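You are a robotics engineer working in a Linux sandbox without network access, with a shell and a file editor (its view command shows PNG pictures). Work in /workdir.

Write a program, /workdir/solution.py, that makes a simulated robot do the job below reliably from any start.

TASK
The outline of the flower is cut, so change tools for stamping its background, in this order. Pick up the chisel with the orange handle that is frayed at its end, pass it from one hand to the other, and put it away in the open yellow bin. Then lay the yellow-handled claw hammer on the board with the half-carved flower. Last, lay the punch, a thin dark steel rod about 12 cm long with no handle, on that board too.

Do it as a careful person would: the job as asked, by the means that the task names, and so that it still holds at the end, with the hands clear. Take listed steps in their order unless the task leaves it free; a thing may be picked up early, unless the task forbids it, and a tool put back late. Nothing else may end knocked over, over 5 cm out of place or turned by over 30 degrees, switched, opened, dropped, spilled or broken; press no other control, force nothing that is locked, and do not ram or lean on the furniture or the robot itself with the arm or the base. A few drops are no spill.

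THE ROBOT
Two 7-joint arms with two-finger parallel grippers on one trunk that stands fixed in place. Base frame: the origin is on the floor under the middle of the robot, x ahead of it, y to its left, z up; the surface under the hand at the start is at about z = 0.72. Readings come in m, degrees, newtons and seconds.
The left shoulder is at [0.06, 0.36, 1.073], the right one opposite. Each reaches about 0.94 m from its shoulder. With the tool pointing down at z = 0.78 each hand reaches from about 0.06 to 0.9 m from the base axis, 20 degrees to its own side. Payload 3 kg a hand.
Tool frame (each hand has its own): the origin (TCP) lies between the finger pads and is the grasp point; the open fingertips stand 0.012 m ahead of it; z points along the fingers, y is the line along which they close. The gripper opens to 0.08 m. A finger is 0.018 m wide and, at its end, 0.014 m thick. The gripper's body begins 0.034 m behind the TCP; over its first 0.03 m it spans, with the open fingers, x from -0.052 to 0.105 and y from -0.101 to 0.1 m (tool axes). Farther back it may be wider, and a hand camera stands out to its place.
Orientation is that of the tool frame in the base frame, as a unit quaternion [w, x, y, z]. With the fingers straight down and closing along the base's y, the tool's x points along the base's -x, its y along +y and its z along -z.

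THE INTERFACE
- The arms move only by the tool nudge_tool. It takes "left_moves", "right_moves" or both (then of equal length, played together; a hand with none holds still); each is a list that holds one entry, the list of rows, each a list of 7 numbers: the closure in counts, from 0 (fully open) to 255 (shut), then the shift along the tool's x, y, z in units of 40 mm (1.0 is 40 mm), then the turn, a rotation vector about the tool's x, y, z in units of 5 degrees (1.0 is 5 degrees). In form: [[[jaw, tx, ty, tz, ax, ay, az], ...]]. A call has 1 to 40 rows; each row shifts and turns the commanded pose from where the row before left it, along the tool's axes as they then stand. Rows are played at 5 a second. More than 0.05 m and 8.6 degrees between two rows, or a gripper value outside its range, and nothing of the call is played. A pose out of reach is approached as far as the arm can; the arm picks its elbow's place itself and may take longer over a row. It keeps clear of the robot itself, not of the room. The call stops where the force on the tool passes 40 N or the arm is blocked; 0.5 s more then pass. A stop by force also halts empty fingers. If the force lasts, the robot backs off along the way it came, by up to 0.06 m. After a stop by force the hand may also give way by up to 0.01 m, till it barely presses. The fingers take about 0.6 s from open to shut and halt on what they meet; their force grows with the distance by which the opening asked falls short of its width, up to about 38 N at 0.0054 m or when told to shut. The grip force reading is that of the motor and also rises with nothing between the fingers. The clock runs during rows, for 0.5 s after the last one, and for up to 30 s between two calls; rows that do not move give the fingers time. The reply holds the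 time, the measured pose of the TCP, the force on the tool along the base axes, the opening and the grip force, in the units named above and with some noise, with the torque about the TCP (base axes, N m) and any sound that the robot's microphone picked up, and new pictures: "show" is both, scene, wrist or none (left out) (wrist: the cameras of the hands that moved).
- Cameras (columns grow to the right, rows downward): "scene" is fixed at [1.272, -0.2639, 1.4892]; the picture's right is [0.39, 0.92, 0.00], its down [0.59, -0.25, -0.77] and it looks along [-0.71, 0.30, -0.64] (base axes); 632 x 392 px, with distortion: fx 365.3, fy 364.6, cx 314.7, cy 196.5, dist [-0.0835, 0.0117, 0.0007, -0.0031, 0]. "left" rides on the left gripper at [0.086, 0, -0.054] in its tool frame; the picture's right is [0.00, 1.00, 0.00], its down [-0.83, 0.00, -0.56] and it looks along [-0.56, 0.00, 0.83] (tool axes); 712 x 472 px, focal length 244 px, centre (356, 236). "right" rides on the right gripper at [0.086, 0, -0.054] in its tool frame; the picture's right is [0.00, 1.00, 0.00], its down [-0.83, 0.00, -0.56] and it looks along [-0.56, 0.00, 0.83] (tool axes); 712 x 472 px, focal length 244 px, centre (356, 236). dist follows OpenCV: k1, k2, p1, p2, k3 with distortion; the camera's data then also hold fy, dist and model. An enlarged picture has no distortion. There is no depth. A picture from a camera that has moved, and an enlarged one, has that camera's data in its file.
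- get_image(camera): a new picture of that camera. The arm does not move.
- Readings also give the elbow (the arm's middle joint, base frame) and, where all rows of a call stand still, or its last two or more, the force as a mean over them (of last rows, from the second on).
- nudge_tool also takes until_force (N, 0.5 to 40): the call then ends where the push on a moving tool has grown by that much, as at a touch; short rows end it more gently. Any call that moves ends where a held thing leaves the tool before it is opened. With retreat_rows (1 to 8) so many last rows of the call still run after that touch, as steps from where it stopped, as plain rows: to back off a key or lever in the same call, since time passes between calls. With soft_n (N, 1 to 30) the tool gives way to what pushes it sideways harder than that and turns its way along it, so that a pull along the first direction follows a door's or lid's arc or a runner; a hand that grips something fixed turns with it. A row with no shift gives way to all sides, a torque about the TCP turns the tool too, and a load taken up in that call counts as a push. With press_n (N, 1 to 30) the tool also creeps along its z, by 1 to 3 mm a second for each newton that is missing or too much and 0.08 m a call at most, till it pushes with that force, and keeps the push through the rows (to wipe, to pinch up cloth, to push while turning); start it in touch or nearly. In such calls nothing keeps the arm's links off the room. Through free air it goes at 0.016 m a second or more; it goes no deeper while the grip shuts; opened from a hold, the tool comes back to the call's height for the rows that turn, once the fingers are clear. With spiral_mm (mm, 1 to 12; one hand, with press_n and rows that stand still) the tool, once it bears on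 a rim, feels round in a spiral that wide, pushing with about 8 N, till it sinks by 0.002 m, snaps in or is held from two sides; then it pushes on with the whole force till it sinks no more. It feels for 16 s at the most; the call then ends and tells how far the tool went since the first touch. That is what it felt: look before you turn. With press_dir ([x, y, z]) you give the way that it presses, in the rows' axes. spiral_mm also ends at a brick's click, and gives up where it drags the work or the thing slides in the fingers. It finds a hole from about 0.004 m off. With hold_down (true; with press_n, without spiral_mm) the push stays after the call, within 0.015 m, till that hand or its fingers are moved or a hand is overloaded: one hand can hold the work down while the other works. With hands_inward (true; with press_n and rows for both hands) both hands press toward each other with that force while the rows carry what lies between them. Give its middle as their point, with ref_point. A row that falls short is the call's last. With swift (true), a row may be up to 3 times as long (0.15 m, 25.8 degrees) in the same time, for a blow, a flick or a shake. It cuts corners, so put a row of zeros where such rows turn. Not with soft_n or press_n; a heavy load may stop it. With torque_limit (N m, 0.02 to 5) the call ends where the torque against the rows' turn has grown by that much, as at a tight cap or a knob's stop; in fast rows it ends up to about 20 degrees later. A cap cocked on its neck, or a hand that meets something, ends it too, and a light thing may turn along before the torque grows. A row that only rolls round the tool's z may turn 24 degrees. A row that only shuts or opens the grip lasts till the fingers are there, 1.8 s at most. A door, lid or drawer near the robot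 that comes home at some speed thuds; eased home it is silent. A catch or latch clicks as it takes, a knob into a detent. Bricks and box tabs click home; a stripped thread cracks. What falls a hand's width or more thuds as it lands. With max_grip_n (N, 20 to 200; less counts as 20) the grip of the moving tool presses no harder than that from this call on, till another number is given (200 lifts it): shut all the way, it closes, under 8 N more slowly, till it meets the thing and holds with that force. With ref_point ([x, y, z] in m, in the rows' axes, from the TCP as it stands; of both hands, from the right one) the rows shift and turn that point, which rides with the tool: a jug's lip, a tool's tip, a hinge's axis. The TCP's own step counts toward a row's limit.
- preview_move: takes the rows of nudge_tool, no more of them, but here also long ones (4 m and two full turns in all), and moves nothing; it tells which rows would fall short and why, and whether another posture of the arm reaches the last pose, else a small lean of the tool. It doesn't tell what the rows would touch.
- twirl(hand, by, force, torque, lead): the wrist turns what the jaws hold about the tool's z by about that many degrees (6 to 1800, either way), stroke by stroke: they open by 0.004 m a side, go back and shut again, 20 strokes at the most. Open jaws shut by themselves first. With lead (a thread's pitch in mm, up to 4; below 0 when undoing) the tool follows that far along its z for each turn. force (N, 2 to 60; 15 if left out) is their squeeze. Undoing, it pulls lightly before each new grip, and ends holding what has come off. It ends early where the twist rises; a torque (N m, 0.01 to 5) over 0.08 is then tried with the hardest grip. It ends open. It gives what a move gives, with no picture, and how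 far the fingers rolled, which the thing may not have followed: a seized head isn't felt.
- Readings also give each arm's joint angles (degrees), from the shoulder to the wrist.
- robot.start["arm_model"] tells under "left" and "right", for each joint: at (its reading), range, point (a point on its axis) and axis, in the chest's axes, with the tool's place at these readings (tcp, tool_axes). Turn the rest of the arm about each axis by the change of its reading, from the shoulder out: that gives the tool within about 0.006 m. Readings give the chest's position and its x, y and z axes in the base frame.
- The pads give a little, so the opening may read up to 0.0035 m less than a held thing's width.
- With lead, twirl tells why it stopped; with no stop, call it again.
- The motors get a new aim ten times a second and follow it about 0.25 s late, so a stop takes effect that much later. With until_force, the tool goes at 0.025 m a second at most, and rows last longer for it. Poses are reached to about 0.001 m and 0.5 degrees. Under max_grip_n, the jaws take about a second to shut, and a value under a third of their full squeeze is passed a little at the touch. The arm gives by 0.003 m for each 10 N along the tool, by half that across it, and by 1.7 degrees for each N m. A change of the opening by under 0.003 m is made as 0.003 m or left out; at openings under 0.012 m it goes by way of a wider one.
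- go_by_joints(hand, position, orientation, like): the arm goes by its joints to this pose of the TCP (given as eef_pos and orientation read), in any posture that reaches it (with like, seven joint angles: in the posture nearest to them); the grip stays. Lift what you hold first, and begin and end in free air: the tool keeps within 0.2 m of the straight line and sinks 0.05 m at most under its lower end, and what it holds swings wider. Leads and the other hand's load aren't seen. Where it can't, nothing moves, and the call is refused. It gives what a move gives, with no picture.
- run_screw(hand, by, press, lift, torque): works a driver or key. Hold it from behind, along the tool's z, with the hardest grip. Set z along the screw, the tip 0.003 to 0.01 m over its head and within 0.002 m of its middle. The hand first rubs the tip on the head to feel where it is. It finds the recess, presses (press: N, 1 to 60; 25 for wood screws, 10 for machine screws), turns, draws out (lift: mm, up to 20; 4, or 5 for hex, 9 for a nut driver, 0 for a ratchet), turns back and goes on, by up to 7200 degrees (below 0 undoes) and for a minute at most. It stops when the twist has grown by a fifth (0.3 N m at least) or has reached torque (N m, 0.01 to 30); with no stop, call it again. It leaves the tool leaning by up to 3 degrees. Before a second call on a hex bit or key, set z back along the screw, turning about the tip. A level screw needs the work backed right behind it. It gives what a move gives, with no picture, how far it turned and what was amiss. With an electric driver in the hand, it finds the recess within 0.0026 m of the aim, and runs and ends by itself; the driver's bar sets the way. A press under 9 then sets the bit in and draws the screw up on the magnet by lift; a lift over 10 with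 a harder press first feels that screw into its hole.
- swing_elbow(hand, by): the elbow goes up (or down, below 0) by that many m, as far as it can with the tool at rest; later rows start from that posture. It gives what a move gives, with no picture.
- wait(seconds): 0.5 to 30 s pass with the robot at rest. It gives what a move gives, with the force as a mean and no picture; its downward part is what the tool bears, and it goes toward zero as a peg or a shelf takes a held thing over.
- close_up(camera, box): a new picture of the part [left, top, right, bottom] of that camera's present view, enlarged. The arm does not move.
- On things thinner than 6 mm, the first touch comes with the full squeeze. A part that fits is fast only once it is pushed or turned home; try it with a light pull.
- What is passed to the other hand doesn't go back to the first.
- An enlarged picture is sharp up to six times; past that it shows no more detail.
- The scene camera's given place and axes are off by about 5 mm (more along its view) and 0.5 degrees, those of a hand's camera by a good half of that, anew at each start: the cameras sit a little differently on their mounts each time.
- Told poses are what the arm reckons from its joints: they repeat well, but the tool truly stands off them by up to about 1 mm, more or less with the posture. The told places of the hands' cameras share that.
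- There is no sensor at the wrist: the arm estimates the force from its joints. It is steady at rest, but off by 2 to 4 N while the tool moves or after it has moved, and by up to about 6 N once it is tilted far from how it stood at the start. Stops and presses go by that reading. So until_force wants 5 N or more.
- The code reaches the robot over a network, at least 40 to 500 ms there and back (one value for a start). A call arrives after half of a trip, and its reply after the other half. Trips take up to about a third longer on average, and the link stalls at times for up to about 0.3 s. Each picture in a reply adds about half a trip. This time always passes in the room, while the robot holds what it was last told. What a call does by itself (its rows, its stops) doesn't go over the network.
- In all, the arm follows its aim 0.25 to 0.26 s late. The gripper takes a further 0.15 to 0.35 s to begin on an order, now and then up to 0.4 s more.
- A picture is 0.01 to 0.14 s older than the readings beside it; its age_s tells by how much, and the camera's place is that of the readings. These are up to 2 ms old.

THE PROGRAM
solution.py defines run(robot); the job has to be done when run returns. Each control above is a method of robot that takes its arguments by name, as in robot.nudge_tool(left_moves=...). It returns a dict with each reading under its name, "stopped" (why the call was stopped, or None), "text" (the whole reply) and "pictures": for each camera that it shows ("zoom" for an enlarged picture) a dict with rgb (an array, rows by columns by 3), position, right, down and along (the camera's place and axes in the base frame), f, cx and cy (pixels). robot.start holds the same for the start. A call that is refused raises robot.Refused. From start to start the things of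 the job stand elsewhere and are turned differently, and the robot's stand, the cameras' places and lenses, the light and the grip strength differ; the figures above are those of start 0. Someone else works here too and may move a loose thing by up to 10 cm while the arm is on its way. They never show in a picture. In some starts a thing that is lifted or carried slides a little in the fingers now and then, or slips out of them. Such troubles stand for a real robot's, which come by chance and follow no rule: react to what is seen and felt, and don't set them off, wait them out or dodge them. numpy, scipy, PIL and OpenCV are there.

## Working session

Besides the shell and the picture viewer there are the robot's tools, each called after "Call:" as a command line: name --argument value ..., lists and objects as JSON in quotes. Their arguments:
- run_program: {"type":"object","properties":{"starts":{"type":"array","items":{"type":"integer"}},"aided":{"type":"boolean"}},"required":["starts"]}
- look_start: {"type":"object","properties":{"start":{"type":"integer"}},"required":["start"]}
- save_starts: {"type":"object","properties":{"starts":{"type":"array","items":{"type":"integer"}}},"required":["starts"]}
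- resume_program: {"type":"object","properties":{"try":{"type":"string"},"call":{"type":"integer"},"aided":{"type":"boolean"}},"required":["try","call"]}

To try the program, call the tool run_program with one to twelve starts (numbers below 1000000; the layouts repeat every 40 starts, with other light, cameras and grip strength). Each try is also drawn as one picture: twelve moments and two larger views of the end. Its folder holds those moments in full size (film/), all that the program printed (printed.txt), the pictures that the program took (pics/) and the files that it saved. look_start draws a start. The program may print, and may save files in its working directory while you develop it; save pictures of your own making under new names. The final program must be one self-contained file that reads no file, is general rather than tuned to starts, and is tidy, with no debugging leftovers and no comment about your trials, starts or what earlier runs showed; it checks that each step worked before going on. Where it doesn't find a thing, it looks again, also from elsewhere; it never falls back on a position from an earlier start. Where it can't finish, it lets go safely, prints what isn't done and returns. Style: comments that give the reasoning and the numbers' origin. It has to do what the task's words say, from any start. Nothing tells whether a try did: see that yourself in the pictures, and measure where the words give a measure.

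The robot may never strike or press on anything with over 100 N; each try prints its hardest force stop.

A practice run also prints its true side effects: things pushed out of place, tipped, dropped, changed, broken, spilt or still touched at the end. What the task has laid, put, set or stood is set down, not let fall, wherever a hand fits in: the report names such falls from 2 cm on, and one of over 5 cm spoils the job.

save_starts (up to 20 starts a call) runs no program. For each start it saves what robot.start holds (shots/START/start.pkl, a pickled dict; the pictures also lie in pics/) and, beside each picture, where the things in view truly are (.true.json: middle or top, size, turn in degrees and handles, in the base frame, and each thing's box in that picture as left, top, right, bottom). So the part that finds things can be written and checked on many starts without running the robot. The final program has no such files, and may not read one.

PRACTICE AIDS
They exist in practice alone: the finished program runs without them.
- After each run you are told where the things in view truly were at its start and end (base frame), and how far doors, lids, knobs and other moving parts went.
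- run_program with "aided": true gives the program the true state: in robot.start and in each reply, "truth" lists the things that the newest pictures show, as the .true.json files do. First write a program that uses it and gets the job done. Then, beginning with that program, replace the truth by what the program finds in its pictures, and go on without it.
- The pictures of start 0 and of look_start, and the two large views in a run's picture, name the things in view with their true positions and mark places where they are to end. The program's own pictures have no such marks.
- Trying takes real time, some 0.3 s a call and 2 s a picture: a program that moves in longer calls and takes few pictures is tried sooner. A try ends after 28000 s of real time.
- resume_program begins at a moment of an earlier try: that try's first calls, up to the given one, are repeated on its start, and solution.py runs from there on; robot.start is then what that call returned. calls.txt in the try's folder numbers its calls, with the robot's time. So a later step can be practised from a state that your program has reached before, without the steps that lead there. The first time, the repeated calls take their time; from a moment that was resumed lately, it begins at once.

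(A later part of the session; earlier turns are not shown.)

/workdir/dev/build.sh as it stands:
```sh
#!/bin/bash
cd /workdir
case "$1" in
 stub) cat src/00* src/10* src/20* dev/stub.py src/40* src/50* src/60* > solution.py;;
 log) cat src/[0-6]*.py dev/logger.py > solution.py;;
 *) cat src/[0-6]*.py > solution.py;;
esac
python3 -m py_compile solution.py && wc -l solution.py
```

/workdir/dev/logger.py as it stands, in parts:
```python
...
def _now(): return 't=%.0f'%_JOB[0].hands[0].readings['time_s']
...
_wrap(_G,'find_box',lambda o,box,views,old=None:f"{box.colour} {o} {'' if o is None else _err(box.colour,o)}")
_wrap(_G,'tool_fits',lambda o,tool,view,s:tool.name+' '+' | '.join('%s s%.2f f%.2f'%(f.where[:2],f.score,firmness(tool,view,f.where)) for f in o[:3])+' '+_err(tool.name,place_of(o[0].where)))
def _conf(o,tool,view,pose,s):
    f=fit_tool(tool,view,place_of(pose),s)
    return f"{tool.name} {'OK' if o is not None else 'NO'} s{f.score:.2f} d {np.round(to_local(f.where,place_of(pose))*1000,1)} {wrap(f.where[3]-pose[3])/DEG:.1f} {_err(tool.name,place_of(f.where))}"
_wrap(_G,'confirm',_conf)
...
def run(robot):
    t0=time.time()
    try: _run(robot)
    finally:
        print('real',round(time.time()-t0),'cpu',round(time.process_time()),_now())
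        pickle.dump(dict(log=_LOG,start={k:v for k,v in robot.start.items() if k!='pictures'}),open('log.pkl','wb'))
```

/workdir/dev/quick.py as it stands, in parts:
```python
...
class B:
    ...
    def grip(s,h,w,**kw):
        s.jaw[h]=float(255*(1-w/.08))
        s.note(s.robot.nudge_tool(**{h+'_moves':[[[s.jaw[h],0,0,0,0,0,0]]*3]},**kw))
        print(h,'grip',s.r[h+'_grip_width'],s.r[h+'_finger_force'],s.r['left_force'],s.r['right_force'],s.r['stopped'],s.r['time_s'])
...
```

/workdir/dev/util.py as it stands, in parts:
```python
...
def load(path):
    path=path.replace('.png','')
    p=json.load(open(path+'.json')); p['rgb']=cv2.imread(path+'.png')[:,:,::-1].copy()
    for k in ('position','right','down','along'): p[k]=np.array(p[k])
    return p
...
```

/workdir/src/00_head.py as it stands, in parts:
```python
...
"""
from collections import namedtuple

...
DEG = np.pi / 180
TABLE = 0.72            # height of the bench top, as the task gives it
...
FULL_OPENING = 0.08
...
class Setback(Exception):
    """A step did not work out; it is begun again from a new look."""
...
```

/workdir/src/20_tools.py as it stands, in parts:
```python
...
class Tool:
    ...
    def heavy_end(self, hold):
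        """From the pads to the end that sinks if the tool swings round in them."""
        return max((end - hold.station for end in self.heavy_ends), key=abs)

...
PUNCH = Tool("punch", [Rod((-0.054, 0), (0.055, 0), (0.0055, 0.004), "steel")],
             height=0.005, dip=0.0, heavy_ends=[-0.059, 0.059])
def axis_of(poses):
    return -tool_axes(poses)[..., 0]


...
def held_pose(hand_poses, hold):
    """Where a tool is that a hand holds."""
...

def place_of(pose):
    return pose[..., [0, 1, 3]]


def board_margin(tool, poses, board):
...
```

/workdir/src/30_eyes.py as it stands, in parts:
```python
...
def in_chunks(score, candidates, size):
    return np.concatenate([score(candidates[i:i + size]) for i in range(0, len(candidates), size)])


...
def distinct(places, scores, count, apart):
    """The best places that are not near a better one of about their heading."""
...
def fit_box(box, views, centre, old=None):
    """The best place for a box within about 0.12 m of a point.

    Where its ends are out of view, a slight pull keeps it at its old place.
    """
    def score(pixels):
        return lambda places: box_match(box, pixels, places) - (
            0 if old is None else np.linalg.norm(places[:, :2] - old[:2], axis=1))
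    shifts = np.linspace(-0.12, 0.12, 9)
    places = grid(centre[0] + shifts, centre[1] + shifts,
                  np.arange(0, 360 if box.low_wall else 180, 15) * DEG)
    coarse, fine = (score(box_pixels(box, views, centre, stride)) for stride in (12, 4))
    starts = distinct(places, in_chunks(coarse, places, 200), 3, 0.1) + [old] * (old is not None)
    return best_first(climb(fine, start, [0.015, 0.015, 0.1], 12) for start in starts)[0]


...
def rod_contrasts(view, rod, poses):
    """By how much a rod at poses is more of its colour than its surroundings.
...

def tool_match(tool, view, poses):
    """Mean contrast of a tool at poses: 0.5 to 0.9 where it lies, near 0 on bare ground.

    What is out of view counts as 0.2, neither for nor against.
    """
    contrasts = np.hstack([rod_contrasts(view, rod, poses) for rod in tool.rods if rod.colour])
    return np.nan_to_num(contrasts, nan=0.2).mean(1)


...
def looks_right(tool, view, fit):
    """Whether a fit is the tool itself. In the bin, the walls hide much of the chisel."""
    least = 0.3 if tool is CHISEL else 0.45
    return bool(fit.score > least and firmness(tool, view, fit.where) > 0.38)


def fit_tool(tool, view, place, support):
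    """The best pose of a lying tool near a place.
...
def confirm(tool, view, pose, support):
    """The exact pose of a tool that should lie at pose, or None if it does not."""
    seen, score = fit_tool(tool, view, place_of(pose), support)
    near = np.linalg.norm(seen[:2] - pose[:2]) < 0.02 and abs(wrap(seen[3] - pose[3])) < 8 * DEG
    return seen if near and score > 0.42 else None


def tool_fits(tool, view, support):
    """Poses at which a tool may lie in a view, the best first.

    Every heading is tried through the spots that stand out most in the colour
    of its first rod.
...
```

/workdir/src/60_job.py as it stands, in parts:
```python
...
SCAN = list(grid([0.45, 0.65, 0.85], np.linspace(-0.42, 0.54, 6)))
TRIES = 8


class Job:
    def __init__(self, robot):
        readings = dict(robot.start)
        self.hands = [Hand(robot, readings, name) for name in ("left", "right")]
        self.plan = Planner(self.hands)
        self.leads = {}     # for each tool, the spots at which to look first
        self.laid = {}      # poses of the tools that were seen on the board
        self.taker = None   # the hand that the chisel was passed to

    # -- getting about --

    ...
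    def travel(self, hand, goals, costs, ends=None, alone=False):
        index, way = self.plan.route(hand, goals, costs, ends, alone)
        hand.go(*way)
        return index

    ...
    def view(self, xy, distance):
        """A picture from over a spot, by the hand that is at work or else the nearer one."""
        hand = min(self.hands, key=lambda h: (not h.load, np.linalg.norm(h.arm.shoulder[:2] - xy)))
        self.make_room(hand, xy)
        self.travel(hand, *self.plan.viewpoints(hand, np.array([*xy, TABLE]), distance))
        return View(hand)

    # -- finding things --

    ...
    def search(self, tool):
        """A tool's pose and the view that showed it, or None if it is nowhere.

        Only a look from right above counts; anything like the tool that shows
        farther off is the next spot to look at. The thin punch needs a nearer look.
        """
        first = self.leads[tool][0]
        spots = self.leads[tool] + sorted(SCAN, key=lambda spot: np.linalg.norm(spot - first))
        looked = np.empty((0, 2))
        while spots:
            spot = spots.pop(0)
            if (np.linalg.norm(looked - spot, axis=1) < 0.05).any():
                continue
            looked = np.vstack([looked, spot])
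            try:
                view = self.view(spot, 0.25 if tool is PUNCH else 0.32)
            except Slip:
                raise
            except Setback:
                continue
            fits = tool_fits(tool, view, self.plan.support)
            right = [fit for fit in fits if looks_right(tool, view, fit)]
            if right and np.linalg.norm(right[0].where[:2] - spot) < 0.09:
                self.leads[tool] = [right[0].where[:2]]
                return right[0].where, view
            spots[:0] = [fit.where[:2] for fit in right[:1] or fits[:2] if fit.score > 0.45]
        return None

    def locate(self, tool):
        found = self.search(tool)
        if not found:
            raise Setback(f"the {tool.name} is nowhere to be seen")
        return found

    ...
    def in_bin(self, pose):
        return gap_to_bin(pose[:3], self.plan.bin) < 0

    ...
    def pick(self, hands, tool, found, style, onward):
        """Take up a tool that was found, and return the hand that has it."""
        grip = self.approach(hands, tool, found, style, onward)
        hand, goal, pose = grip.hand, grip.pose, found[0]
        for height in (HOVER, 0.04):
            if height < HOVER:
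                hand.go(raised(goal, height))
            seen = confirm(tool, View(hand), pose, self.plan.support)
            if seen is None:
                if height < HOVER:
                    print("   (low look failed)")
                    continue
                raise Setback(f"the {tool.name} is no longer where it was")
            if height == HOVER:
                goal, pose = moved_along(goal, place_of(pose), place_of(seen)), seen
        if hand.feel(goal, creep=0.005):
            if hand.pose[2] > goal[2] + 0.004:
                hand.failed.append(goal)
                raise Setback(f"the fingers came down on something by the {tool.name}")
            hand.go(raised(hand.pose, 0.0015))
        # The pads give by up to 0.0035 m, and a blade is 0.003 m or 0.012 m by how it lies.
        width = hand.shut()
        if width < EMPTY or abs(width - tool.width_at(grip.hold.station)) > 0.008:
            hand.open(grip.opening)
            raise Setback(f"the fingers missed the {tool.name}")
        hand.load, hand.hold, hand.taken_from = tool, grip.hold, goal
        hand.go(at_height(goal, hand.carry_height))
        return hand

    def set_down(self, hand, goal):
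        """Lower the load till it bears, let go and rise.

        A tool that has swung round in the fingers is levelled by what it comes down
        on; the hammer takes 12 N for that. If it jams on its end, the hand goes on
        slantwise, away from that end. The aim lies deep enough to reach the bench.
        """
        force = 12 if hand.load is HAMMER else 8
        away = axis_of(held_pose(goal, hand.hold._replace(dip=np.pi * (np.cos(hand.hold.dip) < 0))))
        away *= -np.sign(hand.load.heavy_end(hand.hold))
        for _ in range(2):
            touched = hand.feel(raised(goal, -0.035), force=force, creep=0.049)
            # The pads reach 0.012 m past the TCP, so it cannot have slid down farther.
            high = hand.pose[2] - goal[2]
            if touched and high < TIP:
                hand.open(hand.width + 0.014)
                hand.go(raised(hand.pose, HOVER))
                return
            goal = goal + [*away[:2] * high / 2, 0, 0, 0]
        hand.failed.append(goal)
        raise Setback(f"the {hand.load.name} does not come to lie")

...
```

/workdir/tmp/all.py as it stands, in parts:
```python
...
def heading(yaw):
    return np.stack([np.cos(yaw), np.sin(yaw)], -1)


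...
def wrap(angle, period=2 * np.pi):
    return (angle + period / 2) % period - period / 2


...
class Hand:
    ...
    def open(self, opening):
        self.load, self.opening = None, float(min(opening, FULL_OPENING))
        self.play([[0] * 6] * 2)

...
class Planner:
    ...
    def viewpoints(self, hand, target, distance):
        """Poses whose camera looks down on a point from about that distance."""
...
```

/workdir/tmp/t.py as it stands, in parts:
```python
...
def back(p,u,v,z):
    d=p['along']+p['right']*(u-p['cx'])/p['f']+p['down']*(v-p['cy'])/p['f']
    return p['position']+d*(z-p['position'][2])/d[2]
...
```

View /workdir/tmp/m.png

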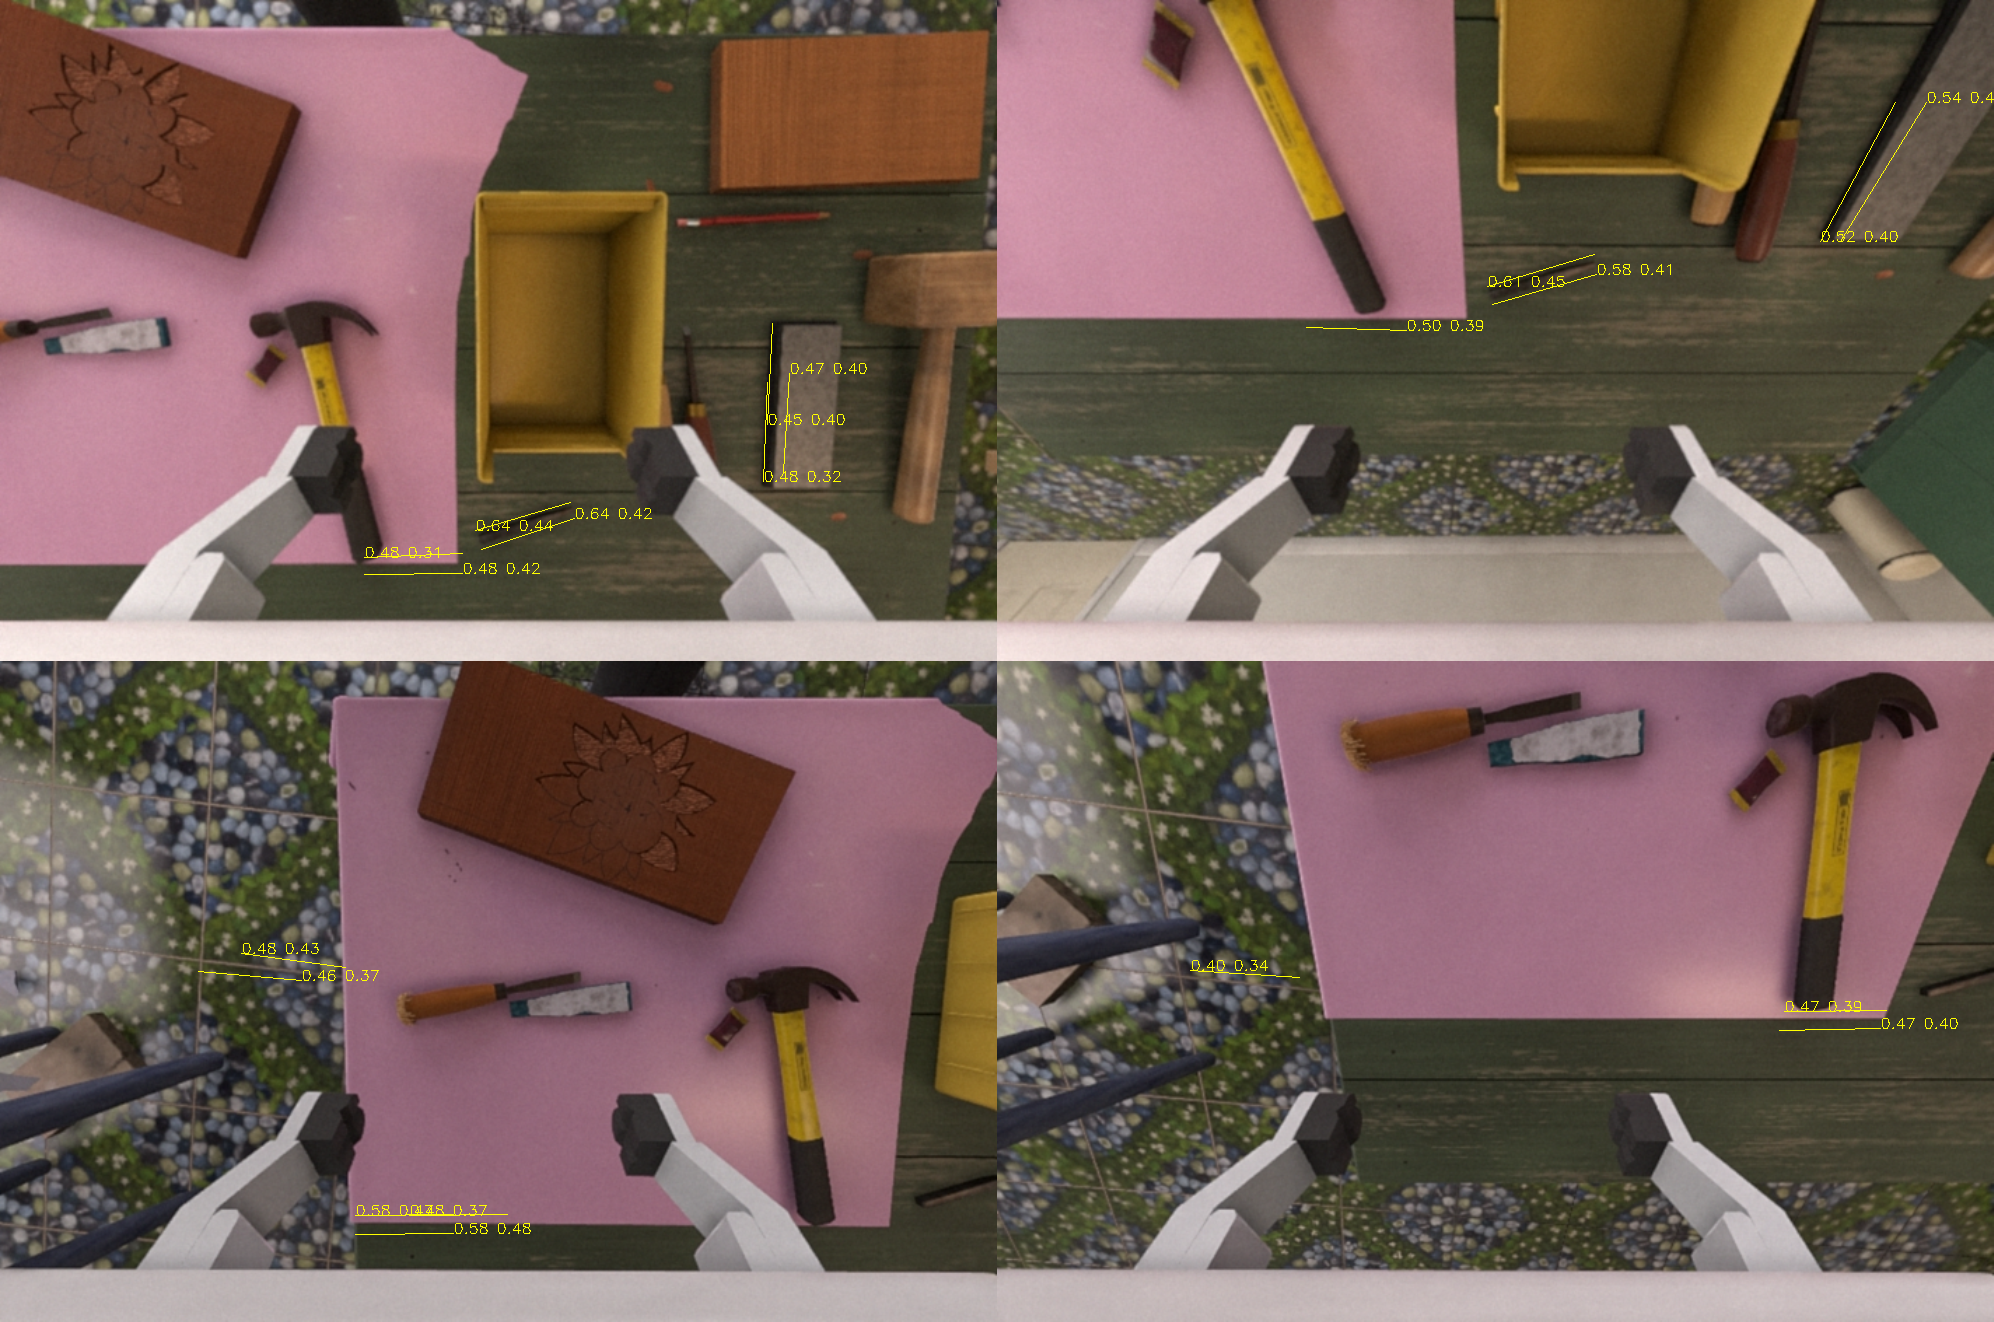

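```bash
cd /workdir && python3 - <<'EOF'
p='/workdir/src/20_tools.py'; s=open(p).read()
s=s.replace('''def place_of(pose):
    return pose[..., [0, 1, 3]]
''','''def place_of(pose):
    """x, y and heading of a tool; past the upright, its axis points backward."""
    return np.array([*pose[:2], pose[3] + np.pi * (np.cos(pose[4]) < 0)])
''')
open(p,'w').write(s)
p='/workdir/src/30_eyes.py'; s=open(p).read()
s=s.replace('''    starts = distinct(places, in_chunks(coarse, places, 200), 3, 0.1) + [old] * (old is not None)
''','''    starts = distinct(places, in_chunks(coarse, places, 200), 2, 0.1) + [old] * (old is not None)
    if box.low_wall:
        # Only the notch over the low wall tells the bin's front from its back.
        starts += [start + [0, 0, np.pi] for start in starts]
''')
s=s.replace('''def tool_match(tool, view, poses):
    """Mean contrast of a tool at poses: 0.5 to 0.9 where it lies, near 0 on bare ground.

    What is out of view counts as 0.2, neither for nor against.
    """
    contrasts = np.hstack([rod_contrasts(view, rod, poses) for rod in tool.rods if rod.colour])
    return np.nan_to_num(contrasts, nan=0.2).mean(1)
''','''def tool_contrasts(tool, view, poses):
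    return np.hstack([rod_contrasts(view, rod, poses) for rod in tool.rods if rod.colour])


def tool_match(tool, view, poses):
    """Mean contrast of a tool at poses: 0.5 to 0.9 where it lies, near 0 on bare ground.

    What is out of view counts as 0.2, neither for nor against.
    """
    return np.nan_to_num(tool_contrasts(tool, view, poses), nan=0.2).mean(1)
''')
s=s.replace('''    """The exact pose of a tool that should lie at pose, or None if it does not."""
    seen, score = fit_tool(tool, view, place_of(pose), support)
    near = np.linalg.norm(seen[:2] - pose[:2]) < 0.02 and abs(wrap(seen[3] - pose[3])) < 8 * DEG
    return seen if near and score > 0.42 else None
''','''    """The exact pose of a tool that should lie at pose, or None if it does not.

    From close by much of it is out of view; a third of it has to show.
    """
    seen = fit_tool(tool, view, place_of(pose), support).where
    contrasts = tool_contrasts(tool, view, seen[None])
    shown = np.isfinite(contrasts)
    near = np.linalg.norm(seen[:2] - pose[:2]) < 0.02 and abs(wrap(seen[3] - pose[3])) < 8 * DEG
    return seen if near and shown.mean() > 1 / 3 and contrasts[shown].mean() > 0.42 else None
''')
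open(p,'w').write(s)
p='/workdir/src/60_job.py'; s=open(p).read()
s=s.replace('''        away = axis_of(held_pose(goal, hand.hold._replace(dip=np.pi * (np.cos(hand.hold.dip) < 0))))
        away *= -np.sign(hand.load.heavy_end(hand.hold))
''','''        away = (-np.sign(hand.load.heavy_end(hand.hold))
                * heading(place_of(held_pose(goal, hand.hold))[2]))
''')
s=s.replace("goal = goal + [*away[:2] * high / 2, 0, 0, 0]","goal = goal + [*away * high / 2, 0, 0, 0]")
old=s[s.index("        first = self.leads[tool][0]"):s.index("    def locate(")]
new='''        first = self.leads[tool][0]
        spots = self.leads[tool] + sorted(SCAN, key=lambda spot: np.linalg.norm(spot - first))
        looked = []
        while spots:
            spot = spots.pop(0)
            if count_near(looked, spot, 0.05):
                continue
            looked.append(spot)
            try:
                view = self.view(spot, 0.25 if tool is PUNCH else 0.32)
            except Slip:
                raise
            except Setback:
                continue
            fits = [fit for fit in tool_fits(tool, view, self.plan.support)
                    if count_near(self.doubts[tool], fit.where, 0.02) < 2]
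            right = [fit for fit in fits if looks_right(tool, view, fit)]
            for pose, _ in right[:1]:
                if count_near(looked, pose, 0.09) or self.in_bin(pose):
                    self.leads[tool] = [pose[:2]]
                    return pose, view
            spots[:0] = [fit.where[:2] for fit in right[:1] or fits[:2] if fit.score > 0.4]
        self.doubts[tool].clear()
        return None

'''
s=s.replace(old,new)
s=s.replace('''        self.leads = {}     # for each tool, the spots at which to look first
        self.laid = {}      # poses of the tools that were seen on the board
        self.taker = None   # the hand that the chisel was passed to
''','''        self.leads = {}                  # for each tool, the spots at which to look first
        self.doubts = defaultdict(list)  # and those at which it only seemed to lie
        self.laid = {}                   # poses of the tools that were seen on the board
        self.taker = None                # the hand that the chisel was passed to
''')
s=s.replace('''TRIES = 8

''','''TRIES = 8


def count_near(spots, point, within):
    return sum(np.linalg.norm(np.subtract(spot[:2], point[:2])) < within for spot in spots)

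''')
s=s.replace('''                raise Setback(f"the {tool.name} is no longer where it was")''','''                self.doubts[tool].append(pose)
                raise Setback(f"the {tool.name} is no longer where it was")''')
s=s.replace('''            hand.open(grip.opening)
            raise Setback(f"the fingers missed the {tool.name}")''','''            hand.open(grip.opening)
            self.doubts[tool].append(pose)
            raise Setback(f"the fingers missed the {tool.name}")''')
s=s.replace('''        self.travel(hand, *self.plan.viewpoints(hand, np.array([*xy, TABLE]), distance))
''','''        self.travel(hand, *self.plan.viewpoints(hand, np.array([*xy, TABLE]), distance))
        if not hand.load and hand.opening < FULL_OPENING:
            hand.open(FULL_OPENING)
''')
open(p,'w').write(s)
p='/workdir/src/00_head.py'; s=open(p).read()
s=s.replace("from collections import namedtuple","from collections import defaultdict, namedtuple")
open(p,'w').write(s)
p='/workdir/dev/logger.py'; s=open(p).read()
s=s.replace('''s{f.score:.2f} d {np''','''s{np.nanmean(tool_contrasts(tool,view,f.where[None])):.2f} shown {np.isfinite(tool_contrasts(tool,view,f.where[None])).mean():.2f} d {np''')
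s=s.replace("for f in o[:3])","for f in o[:3:2])")
s=s.replace("""    finally:
        print('real'""","""    finally:
        print('\\n'*60+'.'*1500)
        print('real'""") if False else s
open(p,'w').write(s)
EOF
cat >> dev/logger.py <<'EOF'
# the details go to a file, so that only setbacks are shown
import builtins
_DET=open('detail.txt','w')
def print(*a,**k):
    builtins.print(*a,file=_DET,flush=True)
    if not str(a[0]).startswith(' '): builtins.print(*a,_now())
EOF
dev/build.sh log
```

```text
1577 solution.py
```

Call:
run_program --starts '[48,49,51,54,55,56,57,58,59,60,61,62]' --aided true

```text
start 48: the program ran to its end; ended at 277 s after 112 calls; force stops 0; side effects: none; picture: runs/019_start48/film.png
truly, at the start (base frame, m): flat chisel with the frayed handle middle [0.778, -0.375, 0.734], turned 101.0 degrees; offcut bin middle [0.575, 0.154, 0.783], turned 43.0 degrees; claw hammer middle [0.897, -0.009, 0.734], turned 102.0 degrees; half-carved flower board middle [0.529, -0.391, 0.729], turned 94.0 degrees; matting punch middle [0.823, 0.247, 0.725], turned -30.0 degrees; wood chip middle [0.62, 0.345, 0.721], turned -161.0 degrees
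truly, at the end (base frame, m): flat chisel with the frayed handle middle [0.595, 0.179, 0.737], turned -40.0 degrees; offcut bin middle [0.575, 0.154, 0.783], turned 43.0 degrees; claw hammer middle [0.522, -0.398, 0.752], turned -177.0 degrees; half-carved flower board middle [0.53, -0.391, 0.729], turned 94.0 degrees; matting punch middle [0.461, -0.334, 0.743], turned 93.0 degrees; practice blank middle [0.545, 0.55, 0.729], turned 92.0 degrees; pencil middle [0.655, 0.46, 0.724], turned 93.0 degrees
Once more: the punch slipped out of the fingers. t=195
Once more: the punch slipped out of the fingers. t=223
The job is done. t=277
real 925 cpu 61 t=277 t=277

start 49: the program ran to its end; ended at 222 s after 89 calls; force stops 0; side effects: none; picture: runs/019_start49/film.png
truly, at the start (base frame, m): flat chisel with the frayed handle middle [0.778, -0.275, 0.734], turned 101.0 degrees; offcut bin middle [0.574, 0.268, 0.783], turned -148.0 degrees; claw hammer middle [0.897, 0.091, 0.734], turned 102.0 degrees; half-carved flower board middle [0.561, -0.224, 0.729], turned 67.0 degrees; matting punch middle [0.821, 0.349, 0.725], turned 180.0 degrees; pink table cover middle [0.692, -0.175, 0.699], its own corners [[1.068, -0.453, 0.595], [1.068, 0.22, 0.72], [0.448, 0.208, 0.595], [0.413, -0.486, 0.56]], 76% lying open; folded sanding pad middle [0.788, -0.169, 0.724]; wood chip middle [0.51, 0.455, 0.721], turned -105.0 degrees
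truly, at the end (base frame, m): flat chisel with the frayed handle middle [0.573, 0.253, 0.736], turned -35.0 degrees; offcut bin middle [0.574, 0.269, 0.783], turned -147.0 degrees; claw hammer middle [0.572, -0.216, 0.752], turned -24.0 degrees; half-carved flower board middle [0.562, -0.224, 0.729], turned 67.0 degrees; matting punch middle [0.503, -0.201, 0.743], turned 66.0 degrees; practice blank middle [0.545, 0.65, 0.729], turned 92.0 degrees; pencil middle [0.655, 0.56, 0.724], turned 93.0 degrees
truly, parts that move: right bench drawer slides from 0 (shut) to 300 (open) mm: 0 at the start, 0 to 0 on the way, 0 at the end
The job is done. t=222
real 801 cpu 50 t=222 t=222

start 51: the program ran to its end; ended at 324 s after 136 calls; force stops 0; side effects: none; picture: runs/019_start51/film.png
truly, at the start (base frame, m): flat chisel with the frayed handle middle [0.727, -0.375, 0.734], turned 100.0 degrees; offcut bin middle [0.529, 0.242, 0.783], turned 89.0 degrees; claw hammer middle [0.847, -0.009, 0.734], turned 102.0 degrees; half-carved flower board middle [0.519, -0.267, 0.729], turned -107.0 degrees; matting punch middle [0.828, 0.253, 0.725], turned 172.0 degrees; wood chip middle [0.46, 0.355, 0.721], turned -105.0 degrees; gouge middle [0.796, 0.353, 0.732], turned -179.0 degrees; pink table cover middle [0.641, -0.275, 0.699], its own corners [[1.018, -0.553, 0.595], [1.018, 0.12, 0.72], [0.397, 0.108, 0.595], [0.364, -0.587, 0.561]], 76% lying open; pencil middle [0.605, 0.46, 0.724], turned 93.0 degrees; folded sanding pad middle [0.738, -0.269, 0.724]
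truly, at the end (base frame, m): flat chisel with the frayed handle middle [0.523, 0.198, 0.736], turned -10.0 degrees; offcut bin middle [0.529, 0.243, 0.783], turned 88.0 degrees; claw hammer middle [0.536, -0.25, 0.752], turned -18.0 degrees; half-carved flower board middle [0.52, -0.268, 0.729], turned -107.0 degrees; matting punch middle [0.46, -0.277, 0.743], turned -107.0 degrees; practice blank middle [0.495, 0.55, 0.729], turned 92.0 degrees; pencil middle [0.605, 0.46, 0.724], turned 93.0 degrees; wooden mallet middle [0.8, 0.655, 0.75], turned -178.0 degrees
Once more: the chisel slipped out of the fingers. t=91
Once more: the chisel is nowhere to be seen. t=192
Once more: the hammer slipped out of the fingers. t=226
The job is done. t=324
real 917 cpu 88 t=324 t=324

start 54: the program ran to its end; ended at 252 s after 99 calls; force stops 0; side effects: none; picture: runs/019_start54/film.png
truly, at the start (base frame, m): flat chisel with the frayed handle middle [0.676, -0.325, 0.734], turned 100.0 degrees; offcut bin middle [0.475, 0.202, 0.783], turned -160.0 degrees; claw hammer middle [0.797, 0.041, 0.734], turned 102.0 degrees; half-carved flower board middle [0.504, -0.173, 0.729], turned -91.0 degrees; matting punch middle [0.826, 0.286, 0.725], turned -98.0 degrees; wood chip middle [0.52, 0.395, 0.721], turned -161.0 degrees; folded sanding pad middle [0.688, -0.219, 0.724]; gouge middle [0.746, 0.403, 0.732], turned -179.0 degrees; pink table cover middle [0.592, -0.225, 0.699], its own corners [[0.968, -0.503, 0.595], [0.968, 0.17, 0.72], [0.347, 0.158, 0.595], [0.315, -0.534, 0.56]], 76% lying open; wrapped sweet middle [0.721, -0.048, 0.726], turned 140.0 degrees; pencil middle [0.555, 0.51, 0.724], turned 93.0 degrees
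truly, at the end (base frame, m): offcut bin middle [0.475, 0.202, 0.783], turned -159.0 degrees; claw hammer middle [0.511, -0.151, 0.752], turned -2.0 degrees; half-carved flower board middle [0.504, -0.173, 0.729], turned -91.0 degrees; matting punch middle [0.558, -0.228, 0.744], turned -92.0 degrees; practice blank middle [0.445, 0.6, 0.729], turned 92.0 degrees; pencil middle [0.555, 0.51, 0.724], turned 93.0 degrees; wooden mallet middle [0.75, 0.705, 0.75], turned -178.0 degrees
Once more: the punch slipped out of the fingers. t=199
The job is done. t=252
real 848 cpu 55 t=252 t=252

start 55: the program ran to its end; ended at 228 s after 88 calls; force stops 0; side effects: none; picture: runs/019_start55/film.png
truly, at the start (base frame, m): flat chisel with the frayed handle middle [0.577, -0.275, 0.734], turned 100.0 degrees; offcut bin middle [0.502, 0.31, 0.783], turned 107.0 degrees; claw hammer middle [0.697, 0.091, 0.734], turned 102.0 degrees; half-carved flower board middle [0.443, -0.111, 0.729], turned 90.0 degrees; matting punch middle [0.802, 0.273, 0.725], turned 13.0 degrees; gouge middle [0.646, 0.453, 0.732], turned -179.0 degrees; folded sanding pad middle [0.588, -0.169, 0.724]; pink table cover middle [0.492, -0.175, 0.699], its own corners [[0.868, -0.453, 0.595], [0.868, 0.22, 0.72], [0.247, 0.208, 0.595], [0.212, -0.483, 0.56]], 76% lying open; narrow chisel middle [0.681, 0.501, 0.732], turned -174.0 degrees; pencil middle [0.455, 0.56, 0.724], turned 93.0 degrees; wrapped sweet middle [0.621, 0.002, 0.726], turned 140.0 degrees
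truly, at the end (base frame, m): flat chisel with the frayed handle middle [0.504, 0.298, 0.736], turned -149.0 degrees; offcut bin middle [0.501, 0.31, 0.783], turned 107.0 degrees; claw hammer middle [0.435, -0.109, 0.752], turned 179.0 degrees; half-carved flower board middle [0.443, -0.111, 0.729], turned 90.0 degrees; matting punch middle [0.506, -0.112, 0.743], turned 89.0 degrees; pencil middle [0.455, 0.56, 0.724], turned 93.0 degrees; practice blank middle [0.345, 0.65, 0.729], turned 92.0 degrees; gouge middle [0.646, 0.453, 0.732], turned -179.0 degrees; narrow chisel middle [0.681, 0.501, 0.732], turned -174.0 degrees; diamond honing plate middle [0.67, 0.625, 0.728], turned -180.0 degrees; wooden mallet middle [0.65, 0.755, 0.75], turned -178.0 degrees
The job is done. t=228
real 739 cpu 50 t=228 t=228

start 56: the program ran to its end; ended at 241 s after 89 calls; force stops 0; side effects: none; picture: runs/019_start56/film.png
truly, at the start (base frame, m): flat chisel with the frayed handle middle [0.578, -0.175, 0.734], turned 101.0 degrees; offcut bin middle [0.391, 0.355, 0.783], turned 1.0 degrees; claw hammer middle [0.697, 0.191, 0.734], turned 102.0 degrees; half-carved flower board middle [0.361, -0.065, 0.729], turned -100.0 degrees; matting punch middle [0.828, 0.374, 0.725], turned 48.0 degrees; folded sanding pad middle [0.588, -0.069, 0.724]; pink table cover middle [0.491, -0.075, 0.699], its own corners [[0.868, -0.353, 0.595], [0.868, 0.32, 0.72], [0.247, 0.308, 0.595], [0.214, -0.386, 0.56]], 76% lying open; wrapped sweet middle [0.621, 0.102, 0.726], turned 140.0 degrees
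truly, at the end (base frame, m): flat chisel with the frayed handle middle [0.379, 0.366, 0.736], turned 67.0 degrees; offcut bin middle [0.39, 0.354, 0.783], turned 1.0 degrees; claw hammer middle [0.368, -0.057, 0.752], turned -11.0 degrees; half-carved flower board middle [0.361, -0.065, 0.729], turned -100.0 degrees; matting punch middle [0.421, -0.104, 0.744], turned 79.0 degrees; pencil middle [0.455, 0.66, 0.724], turned 93.0 degrees; gouge middle [0.646, 0.553, 0.732], turned -179.0 degrees; narrow chisel middle [0.681, 0.601, 0.732], turned -174.0 degrees; practice blank middle [0.345, 0.75, 0.729], turned 92.0 degrees; diamond honing plate middle [0.67, 0.725, 0.728], turned -180.0 degrees
truly, parts that move: left bench drawer slides from 0 (shut) to 300 (open) mm: 0 at the start, 0 to 0 on the way, 0 at the end
The job is done. t=241
real 852 cpu 49 t=241 t=241

start 57: the program ran to its end; ended at 579 s after 249 calls; force stops 0; side effects: none; picture: runs/019_start57/film.png
truly, at the start (base frame, m): flat chisel with the frayed handle middle [0.576, -0.275, 0.734], turned 100.0 degrees; offcut bin middle [0.573, 0.306, 0.783], turned -106.0 degrees; claw hammer middle [0.697, 0.091, 0.734], turned 102.0 degrees; half-carved flower board middle [0.406, -0.088, 0.729], turned -95.0 degrees; matting punch middle [0.81, 0.246, 0.725], turned -138.0 degrees; folded sanding pad middle [0.588, -0.169, 0.724]; pink table cover middle [0.492, -0.175, 0.699], its own corners [[0.868, -0.453, 0.595], [0.868, 0.22, 0.72], [0.247, 0.208, 0.595], [0.213, -0.487, 0.561]], 76% lying open; gouge middle [0.646, 0.453, 0.732], turned -179.0 degrees; wrapped sweet middle [0.621, 0.002, 0.726], turned 140.0 degrees; wood chip middle [0.42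, 0.445, 0.721], turned -161.0 degrees
truly, at the end (base frame, m): flat chisel with the frayed handle middle [0.504, 0.275, 0.818], turned -113.0 degrees; offcut bin middle [0.573, 0.305, 0.783], turned -106.0 degrees; claw hammer middle [0.697, 0.091, 0.734], turned 102.0 degrees; half-carved flower board middle [0.406, -0.088, 0.729], turned -95.0 degrees; matting punch middle [0.81, 0.246, 0.725], turned -138.0 degrees; pencil middle [0.455, 0.56, 0.724], turned 93.0 degrees; practice blank middle [0.345, 0.65, 0.729], turned 92.0 degrees; wood chip middle [0.495, 0.69, 0.721], turned 95.0 degrees; gouge middle [0.646, 0.453, 0.732], turned -179.0 degrees; narrow chisel middle [0.681, 0.501, 0.732], turned -174.0 degrees; diamond honing plate middle [0.67, 0.625, 0.728], turned -180.0 degrees; wooden mallet middle [0.65, 0.755, 0.75], turned -178.0 degrees
truly, parts that move: right bench drawer slides from 0 (shut) to 300 (open) mm: 0 at the start, 0 to 0 on the way, 0 at the end
Once more: the chisel met something on its way into the bin. t=111
Once more: the chisel slipped out of the fingers. t=116
Once more: the chisel is nowhere to be seen. t=205
Once more: the chisel is nowhere to be seen. t=293
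Once more: the chisel is nowhere to be seen. t=380
Once more: the chisel is no longer where it was. t=439
Once more: no hand can take the chisel. t=484
Once more: the chisel is nowhere to be seen. t=571
Not done: putting the chisel into the bin, laying the hammer, laying the punch. t=579
real 1240 cpu 215 t=579 t=579

start 58: the program ran to its end; ended at 185 s after 88 calls; force stops 1, the hardest at 40 N; side effects: none; picture: runs/019_start58/film.png
truly, at the start (base frame, m): flat chisel with the frayed handle middle [0.726, -0.325, 0.734], turned 100.0 degrees; offcut bin middle [0.519, 0.242, 0.783], turned 28.0 degrees; claw hammer middle [0.847, 0.041, 0.734], turned 102.0 degrees; half-carved flower board middle [0.483, -0.231, 0.729], turned 85.0 degrees; matting punch middle [0.82, 0.269, 0.725], turned 94.0 degrees; pink table cover middle [0.641, -0.225, 0.699], its own corners [[1.018, -0.503, 0.595], [1.018, 0.17, 0.72], [0.397, 0.158, 0.595], [0.362, -0.535, 0.561]], 76% lying open; folded sanding pad middle [0.738, -0.219, 0.724]; wood chip middle [0.57, 0.395, 0.721], turned -161.0 degrees; wood chip middle [0.46, 0.405, 0.721], turned -105.0 degrees
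truly, at the end (base frame, m): flat chisel with the frayed handle middle [0.594, -0.152, 0.734], turned 89.0 degrees; offcut bin middle [0.519, 0.242, 0.783], turned 28.0 degrees; claw hammer middle [0.847, 0.041, 0.734], turned 102.0 degrees; half-carved flower board middle [0.483, -0.231, 0.729], turned 85.0 degrees; matting punch middle [0.82, 0.269, 0.725], turned 94.0 degrees; practice blank middle [0.495, 0.6, 0.729], turned 92.0 degrees; pencil middle [0.605, 0.51, 0.724], turned 93.0 degrees
Once more: the chisel slipped out of the fingers. t=61
Once more: the fingers came down on something by the chisel. t=76
Once more: the fingers came down on something by the chisel. t=96
Once more: the fingers came down on something by the chisel. t=114
Once more: the fingers came down on something by the chisel. t=128
Once more: the fingers came down on something by the chisel. t=141
Once more: the fingers came down on something by the chisel. t=162
Once more: the fingers came down on something by the chisel. t=181
Not done: putting the chisel into the bin, laying the hammer, laying the punch. t=185
real 500 cpu 53 t=185 t=185

start 59: the program ran to its end; ended at 301 s after 122 calls; force stops 0; side effects: none; picture: runs/019_start59/film.png
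truly, at the start (base frame, m): flat chisel with the frayed handle middle [0.728, -0.325, 0.734], turned 101.0 degrees; offcut bin middle [0.507, 0.228, 0.783], turned -63.0 degrees; claw hammer middle [0.847, 0.041, 0.734], turned 102.0 degrees; half-carved flower board middle [0.496, -0.187, 0.729], turned 96.0 degrees; matting punch middle [0.76, 0.303, 0.725], turned 121.0 degrees; pink table cover middle [0.641, -0.225, 0.699], its own corners [[1.018, -0.503, 0.595], [1.018, 0.17, 0.72], [0.401, 0.158, 0.595], [0.363, -0.535, 0.56]], 76% lying open; folded sanding pad middle [0.738, -0.219, 0.724]
truly, at the end (base frame, m): offcut bin middle [0.507, 0.228, 0.783], turned -64.0 degrees; claw hammer middle [0.497, -0.198, 0.752], turned 5.0 degrees; half-carved flower board middle [0.495, -0.187, 0.729], turned 96.0 degrees; matting punch middle [0.556, -0.24, 0.743], turned 95.0 degrees; practice blank middle [0.495, 0.6, 0.729], turned 92.0 degrees; pencil middle [0.605, 0.51, 0.724], turned 93.0 degrees
Once more: the chisel is not in the bin. t=190
The job is done. t=301
real 990 cpu 79 t=301 t=301

start 60: the program ran to its end; ended at 275 s after 101 calls; force stops 0; side effects: none; picture: runs/019_start60/film.png
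truly, at the start (base frame, m): flat chisel with the frayed handle middle [0.678, -0.275, 0.734], turned 101.0 degrees; offcut bin middle [0.483, 0.312, 0.783], turned -90.0 degrees; claw hammer middle [0.797, 0.091, 0.734], turned 102.0 degrees; half-carved flower board middle [0.478, -0.151, 0.729], turned -93.0 degrees; matting punch middle [0.849, 0.311, 0.725], turned -162.0 degrees; folded sanding pad middle [0.688, -0.169, 0.724]; pink table cover middle [0.592, -0.175, 0.699], its own corners [[0.968, -0.453, 0.595], [0.968, 0.22, 0.72], [0.348, 0.208, 0.595], [0.313, -0.487, 0.561]], 76% lying open; wood chip middle [0.52, 0.445, 0.721], turned -161.0 degrees
truly, at the end (base frame, m): flat chisel with the frayed handle middle [0.484, 0.332, 0.736], turned 17.0 degrees; offcut bin middle [0.484, 0.311, 0.783], turned -90.0 degrees; claw hammer middle [0.487, -0.141, 0.752], turned -4.0 degrees; half-carved flower board middle [0.478, -0.151, 0.729], turned -93.0 degrees; matting punch middle [0.419, -0.172, 0.743], turned -94.0 degrees; pencil middle [0.555, 0.56, 0.724], turned 93.0 degrees; practice blank middle [0.445, 0.65, 0.729], turned 92.0 degrees; wood chip middle [0.595, 0.69, 0.721], turned 95.0 degrees; gouge middle [0.746, 0.453, 0.732], turned -179.0 degrees
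Once more: the chisel slipped out of the fingers. t=60
The job is done. t=274
real 963 cpu 54 t=274 t=274

start 61: the program ran to its end; ended at 144 s after 63 calls; force stops 0; side effects: none; picture: runs/019_start61/film.png
truly, at the start (base frame, m): flat chisel with the frayed handle middle [0.776, -0.375, 0.734], turned 100.0 degrees; offcut bin middle [0.593, 0.182, 0.783], turned 167.0 degrees; claw hammer middle [0.897, -0.009, 0.734], turned 102.0 degrees; half-carved flower board middle [0.643, -0.211, 0.729], turned 90.0 degrees; matting punch middle [0.89, 0.159, 0.725], turned -35.0 degrees; wood chip middle [0.51, 0.355, 0.721], turned -105.0 degrees; wood chip middle [0.62, 0.345, 0.721], turned -161.0 degrees; pink table cover middle [0.691, -0.275, 0.699], its own corners [[1.068, -0.553, 0.595], [1.068, 0.12, 0.72], [0.448, 0.108, 0.595], [0.412, -0.586, 0.561]], 76% lying open
truly, at the end (base frame, m): flat chisel with the frayed handle middle [0.728, -0.017, 0.752], turned 24.0 degrees; offcut bin middle [0.593, 0.182, 0.783], turned 168.0 degrees; claw hammer middle [0.897, -0.009, 0.734], turned 102.0 degrees; half-carved flower board middle [0.644, -0.211, 0.729], turned 90.0 degrees; matting punch middle [0.89, 0.159, 0.725], turned -35.0 degrees; practice blank middle [0.545, 0.55, 0.729], turned 92.0 degrees; pencil middle [0.655, 0.46, 0.724], turned 93.0 degrees; wood chip middle [0.62, 0.345, 0.721], turned -161.0 degrees; wood chip middle [0.695, 0.59, 0.721], turned 95.0 degrees
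Once more: the chisel slipped out of the fingers. t=62
Once more: the chisel slipped out of the fingers. t=109
Once more: no hand can take the chisel. t=122
Once more: no hand can take the chisel. t=125
Once more: no hand can take the chisel. t=128
Once more: no hand can take the chisel. t=131
Once more: no hand can take the chisel. t=134
Once more: no hand can take the chisel. t=138
Not done: putting the chisel into the bin, laying the hammer, laying the punch. t=144
real 522 cpu 53 t=144 t=144

start 62: the program ran to its end; ended at 371 s after 155 calls; force stops 0; side effects: none; picture: runs/019_start62/film.png
truly, at the start (base frame, m): flat chisel with the frayed handle middle [0.578, -0.375, 0.734], turned 101.0 degrees; offcut bin middle [0.373, 0.166, 0.783], turned 153.0 degrees; claw hammer middle [0.697, -0.009, 0.734], turned 102.0 degrees; half-carved flower board middle [0.397, -0.334, 0.729], turned 81.0 degrees; matting punch middle [0.839, 0.334, 0.725], turned -56.0 degrees; gouge middle [0.646, 0.353, 0.732], turned -179.0 degrees; narrow chisel middle [0.681, 0.401, 0.732], turned -174.0 degrees; folded sanding pad middle [0.588, -0.269, 0.724]; pink table cover middle [0.492, -0.275, 0.699], its own corners [[0.868, -0.553, 0.595], [0.868, 0.12, 0.72], [0.247, 0.108, 0.595], [0.213, -0.585, 0.56]], 76% lying open; wood chip middle [0.42, 0.345, 0.721], turned -161.0 degrees
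truly, at the end (base frame, m): flat chisel with the frayed handle middle [0.366, 0.259, 0.812], turned 105.0 degrees; offcut bin middle [0.371, 0.16, 0.783], turned 153.0 degrees; claw hammer middle [0.402, -0.322, 0.752], turned -9.0 degrees; half-carved flower board middle [0.396, -0.334, 0.729], turned 81.0 degrees; matting punch middle [0.463, -0.323, 0.743], turned -101.0 degrees; pencil middle [0.455, 0.46, 0.724], turned 93.0 degrees; practice blank middle [0.345, 0.55, 0.729], turned 92.0 degrees; wooden mallet middle [0.65, 0.655, 0.75], turned -178.0 degrees; wood chip middle [0.42, 0.345, 0.721], turned -161.0 degrees; wood chip middle [0.31, 0.355, 0.721], turned -105.0 degrees; diamond honing plate middle [0.67, 0.525, 0.728], turned -180.0 degrees; gouge middle [0.646, 0.353, 0.732], turned -179.0 degrees; narrow chisel middle [0.681, 0.401, 0.732], turned -174.0 degrees; folded sanding pad middle [0.588, -0.269, 0.724]; pink table cover middle [0.492, -0.275, 0.699], its own corners [[0.868, -0.553, 0.595], [0.868, 0.12, 0.72], [0.246, 0.108, 0.595], [0.213, -0.585, 0.56]], 76% lying open
Once more: the chisel slipped out of the fingers. t=82
Once more: the chisel is nowhere to be seen. t=206
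Once more: the hammer slipped out of the fingers. t=254
Once more: the punch slipped out of the fingers. t=316
The job is done. t=371
real 924 cpu 94 t=371 t=371
```

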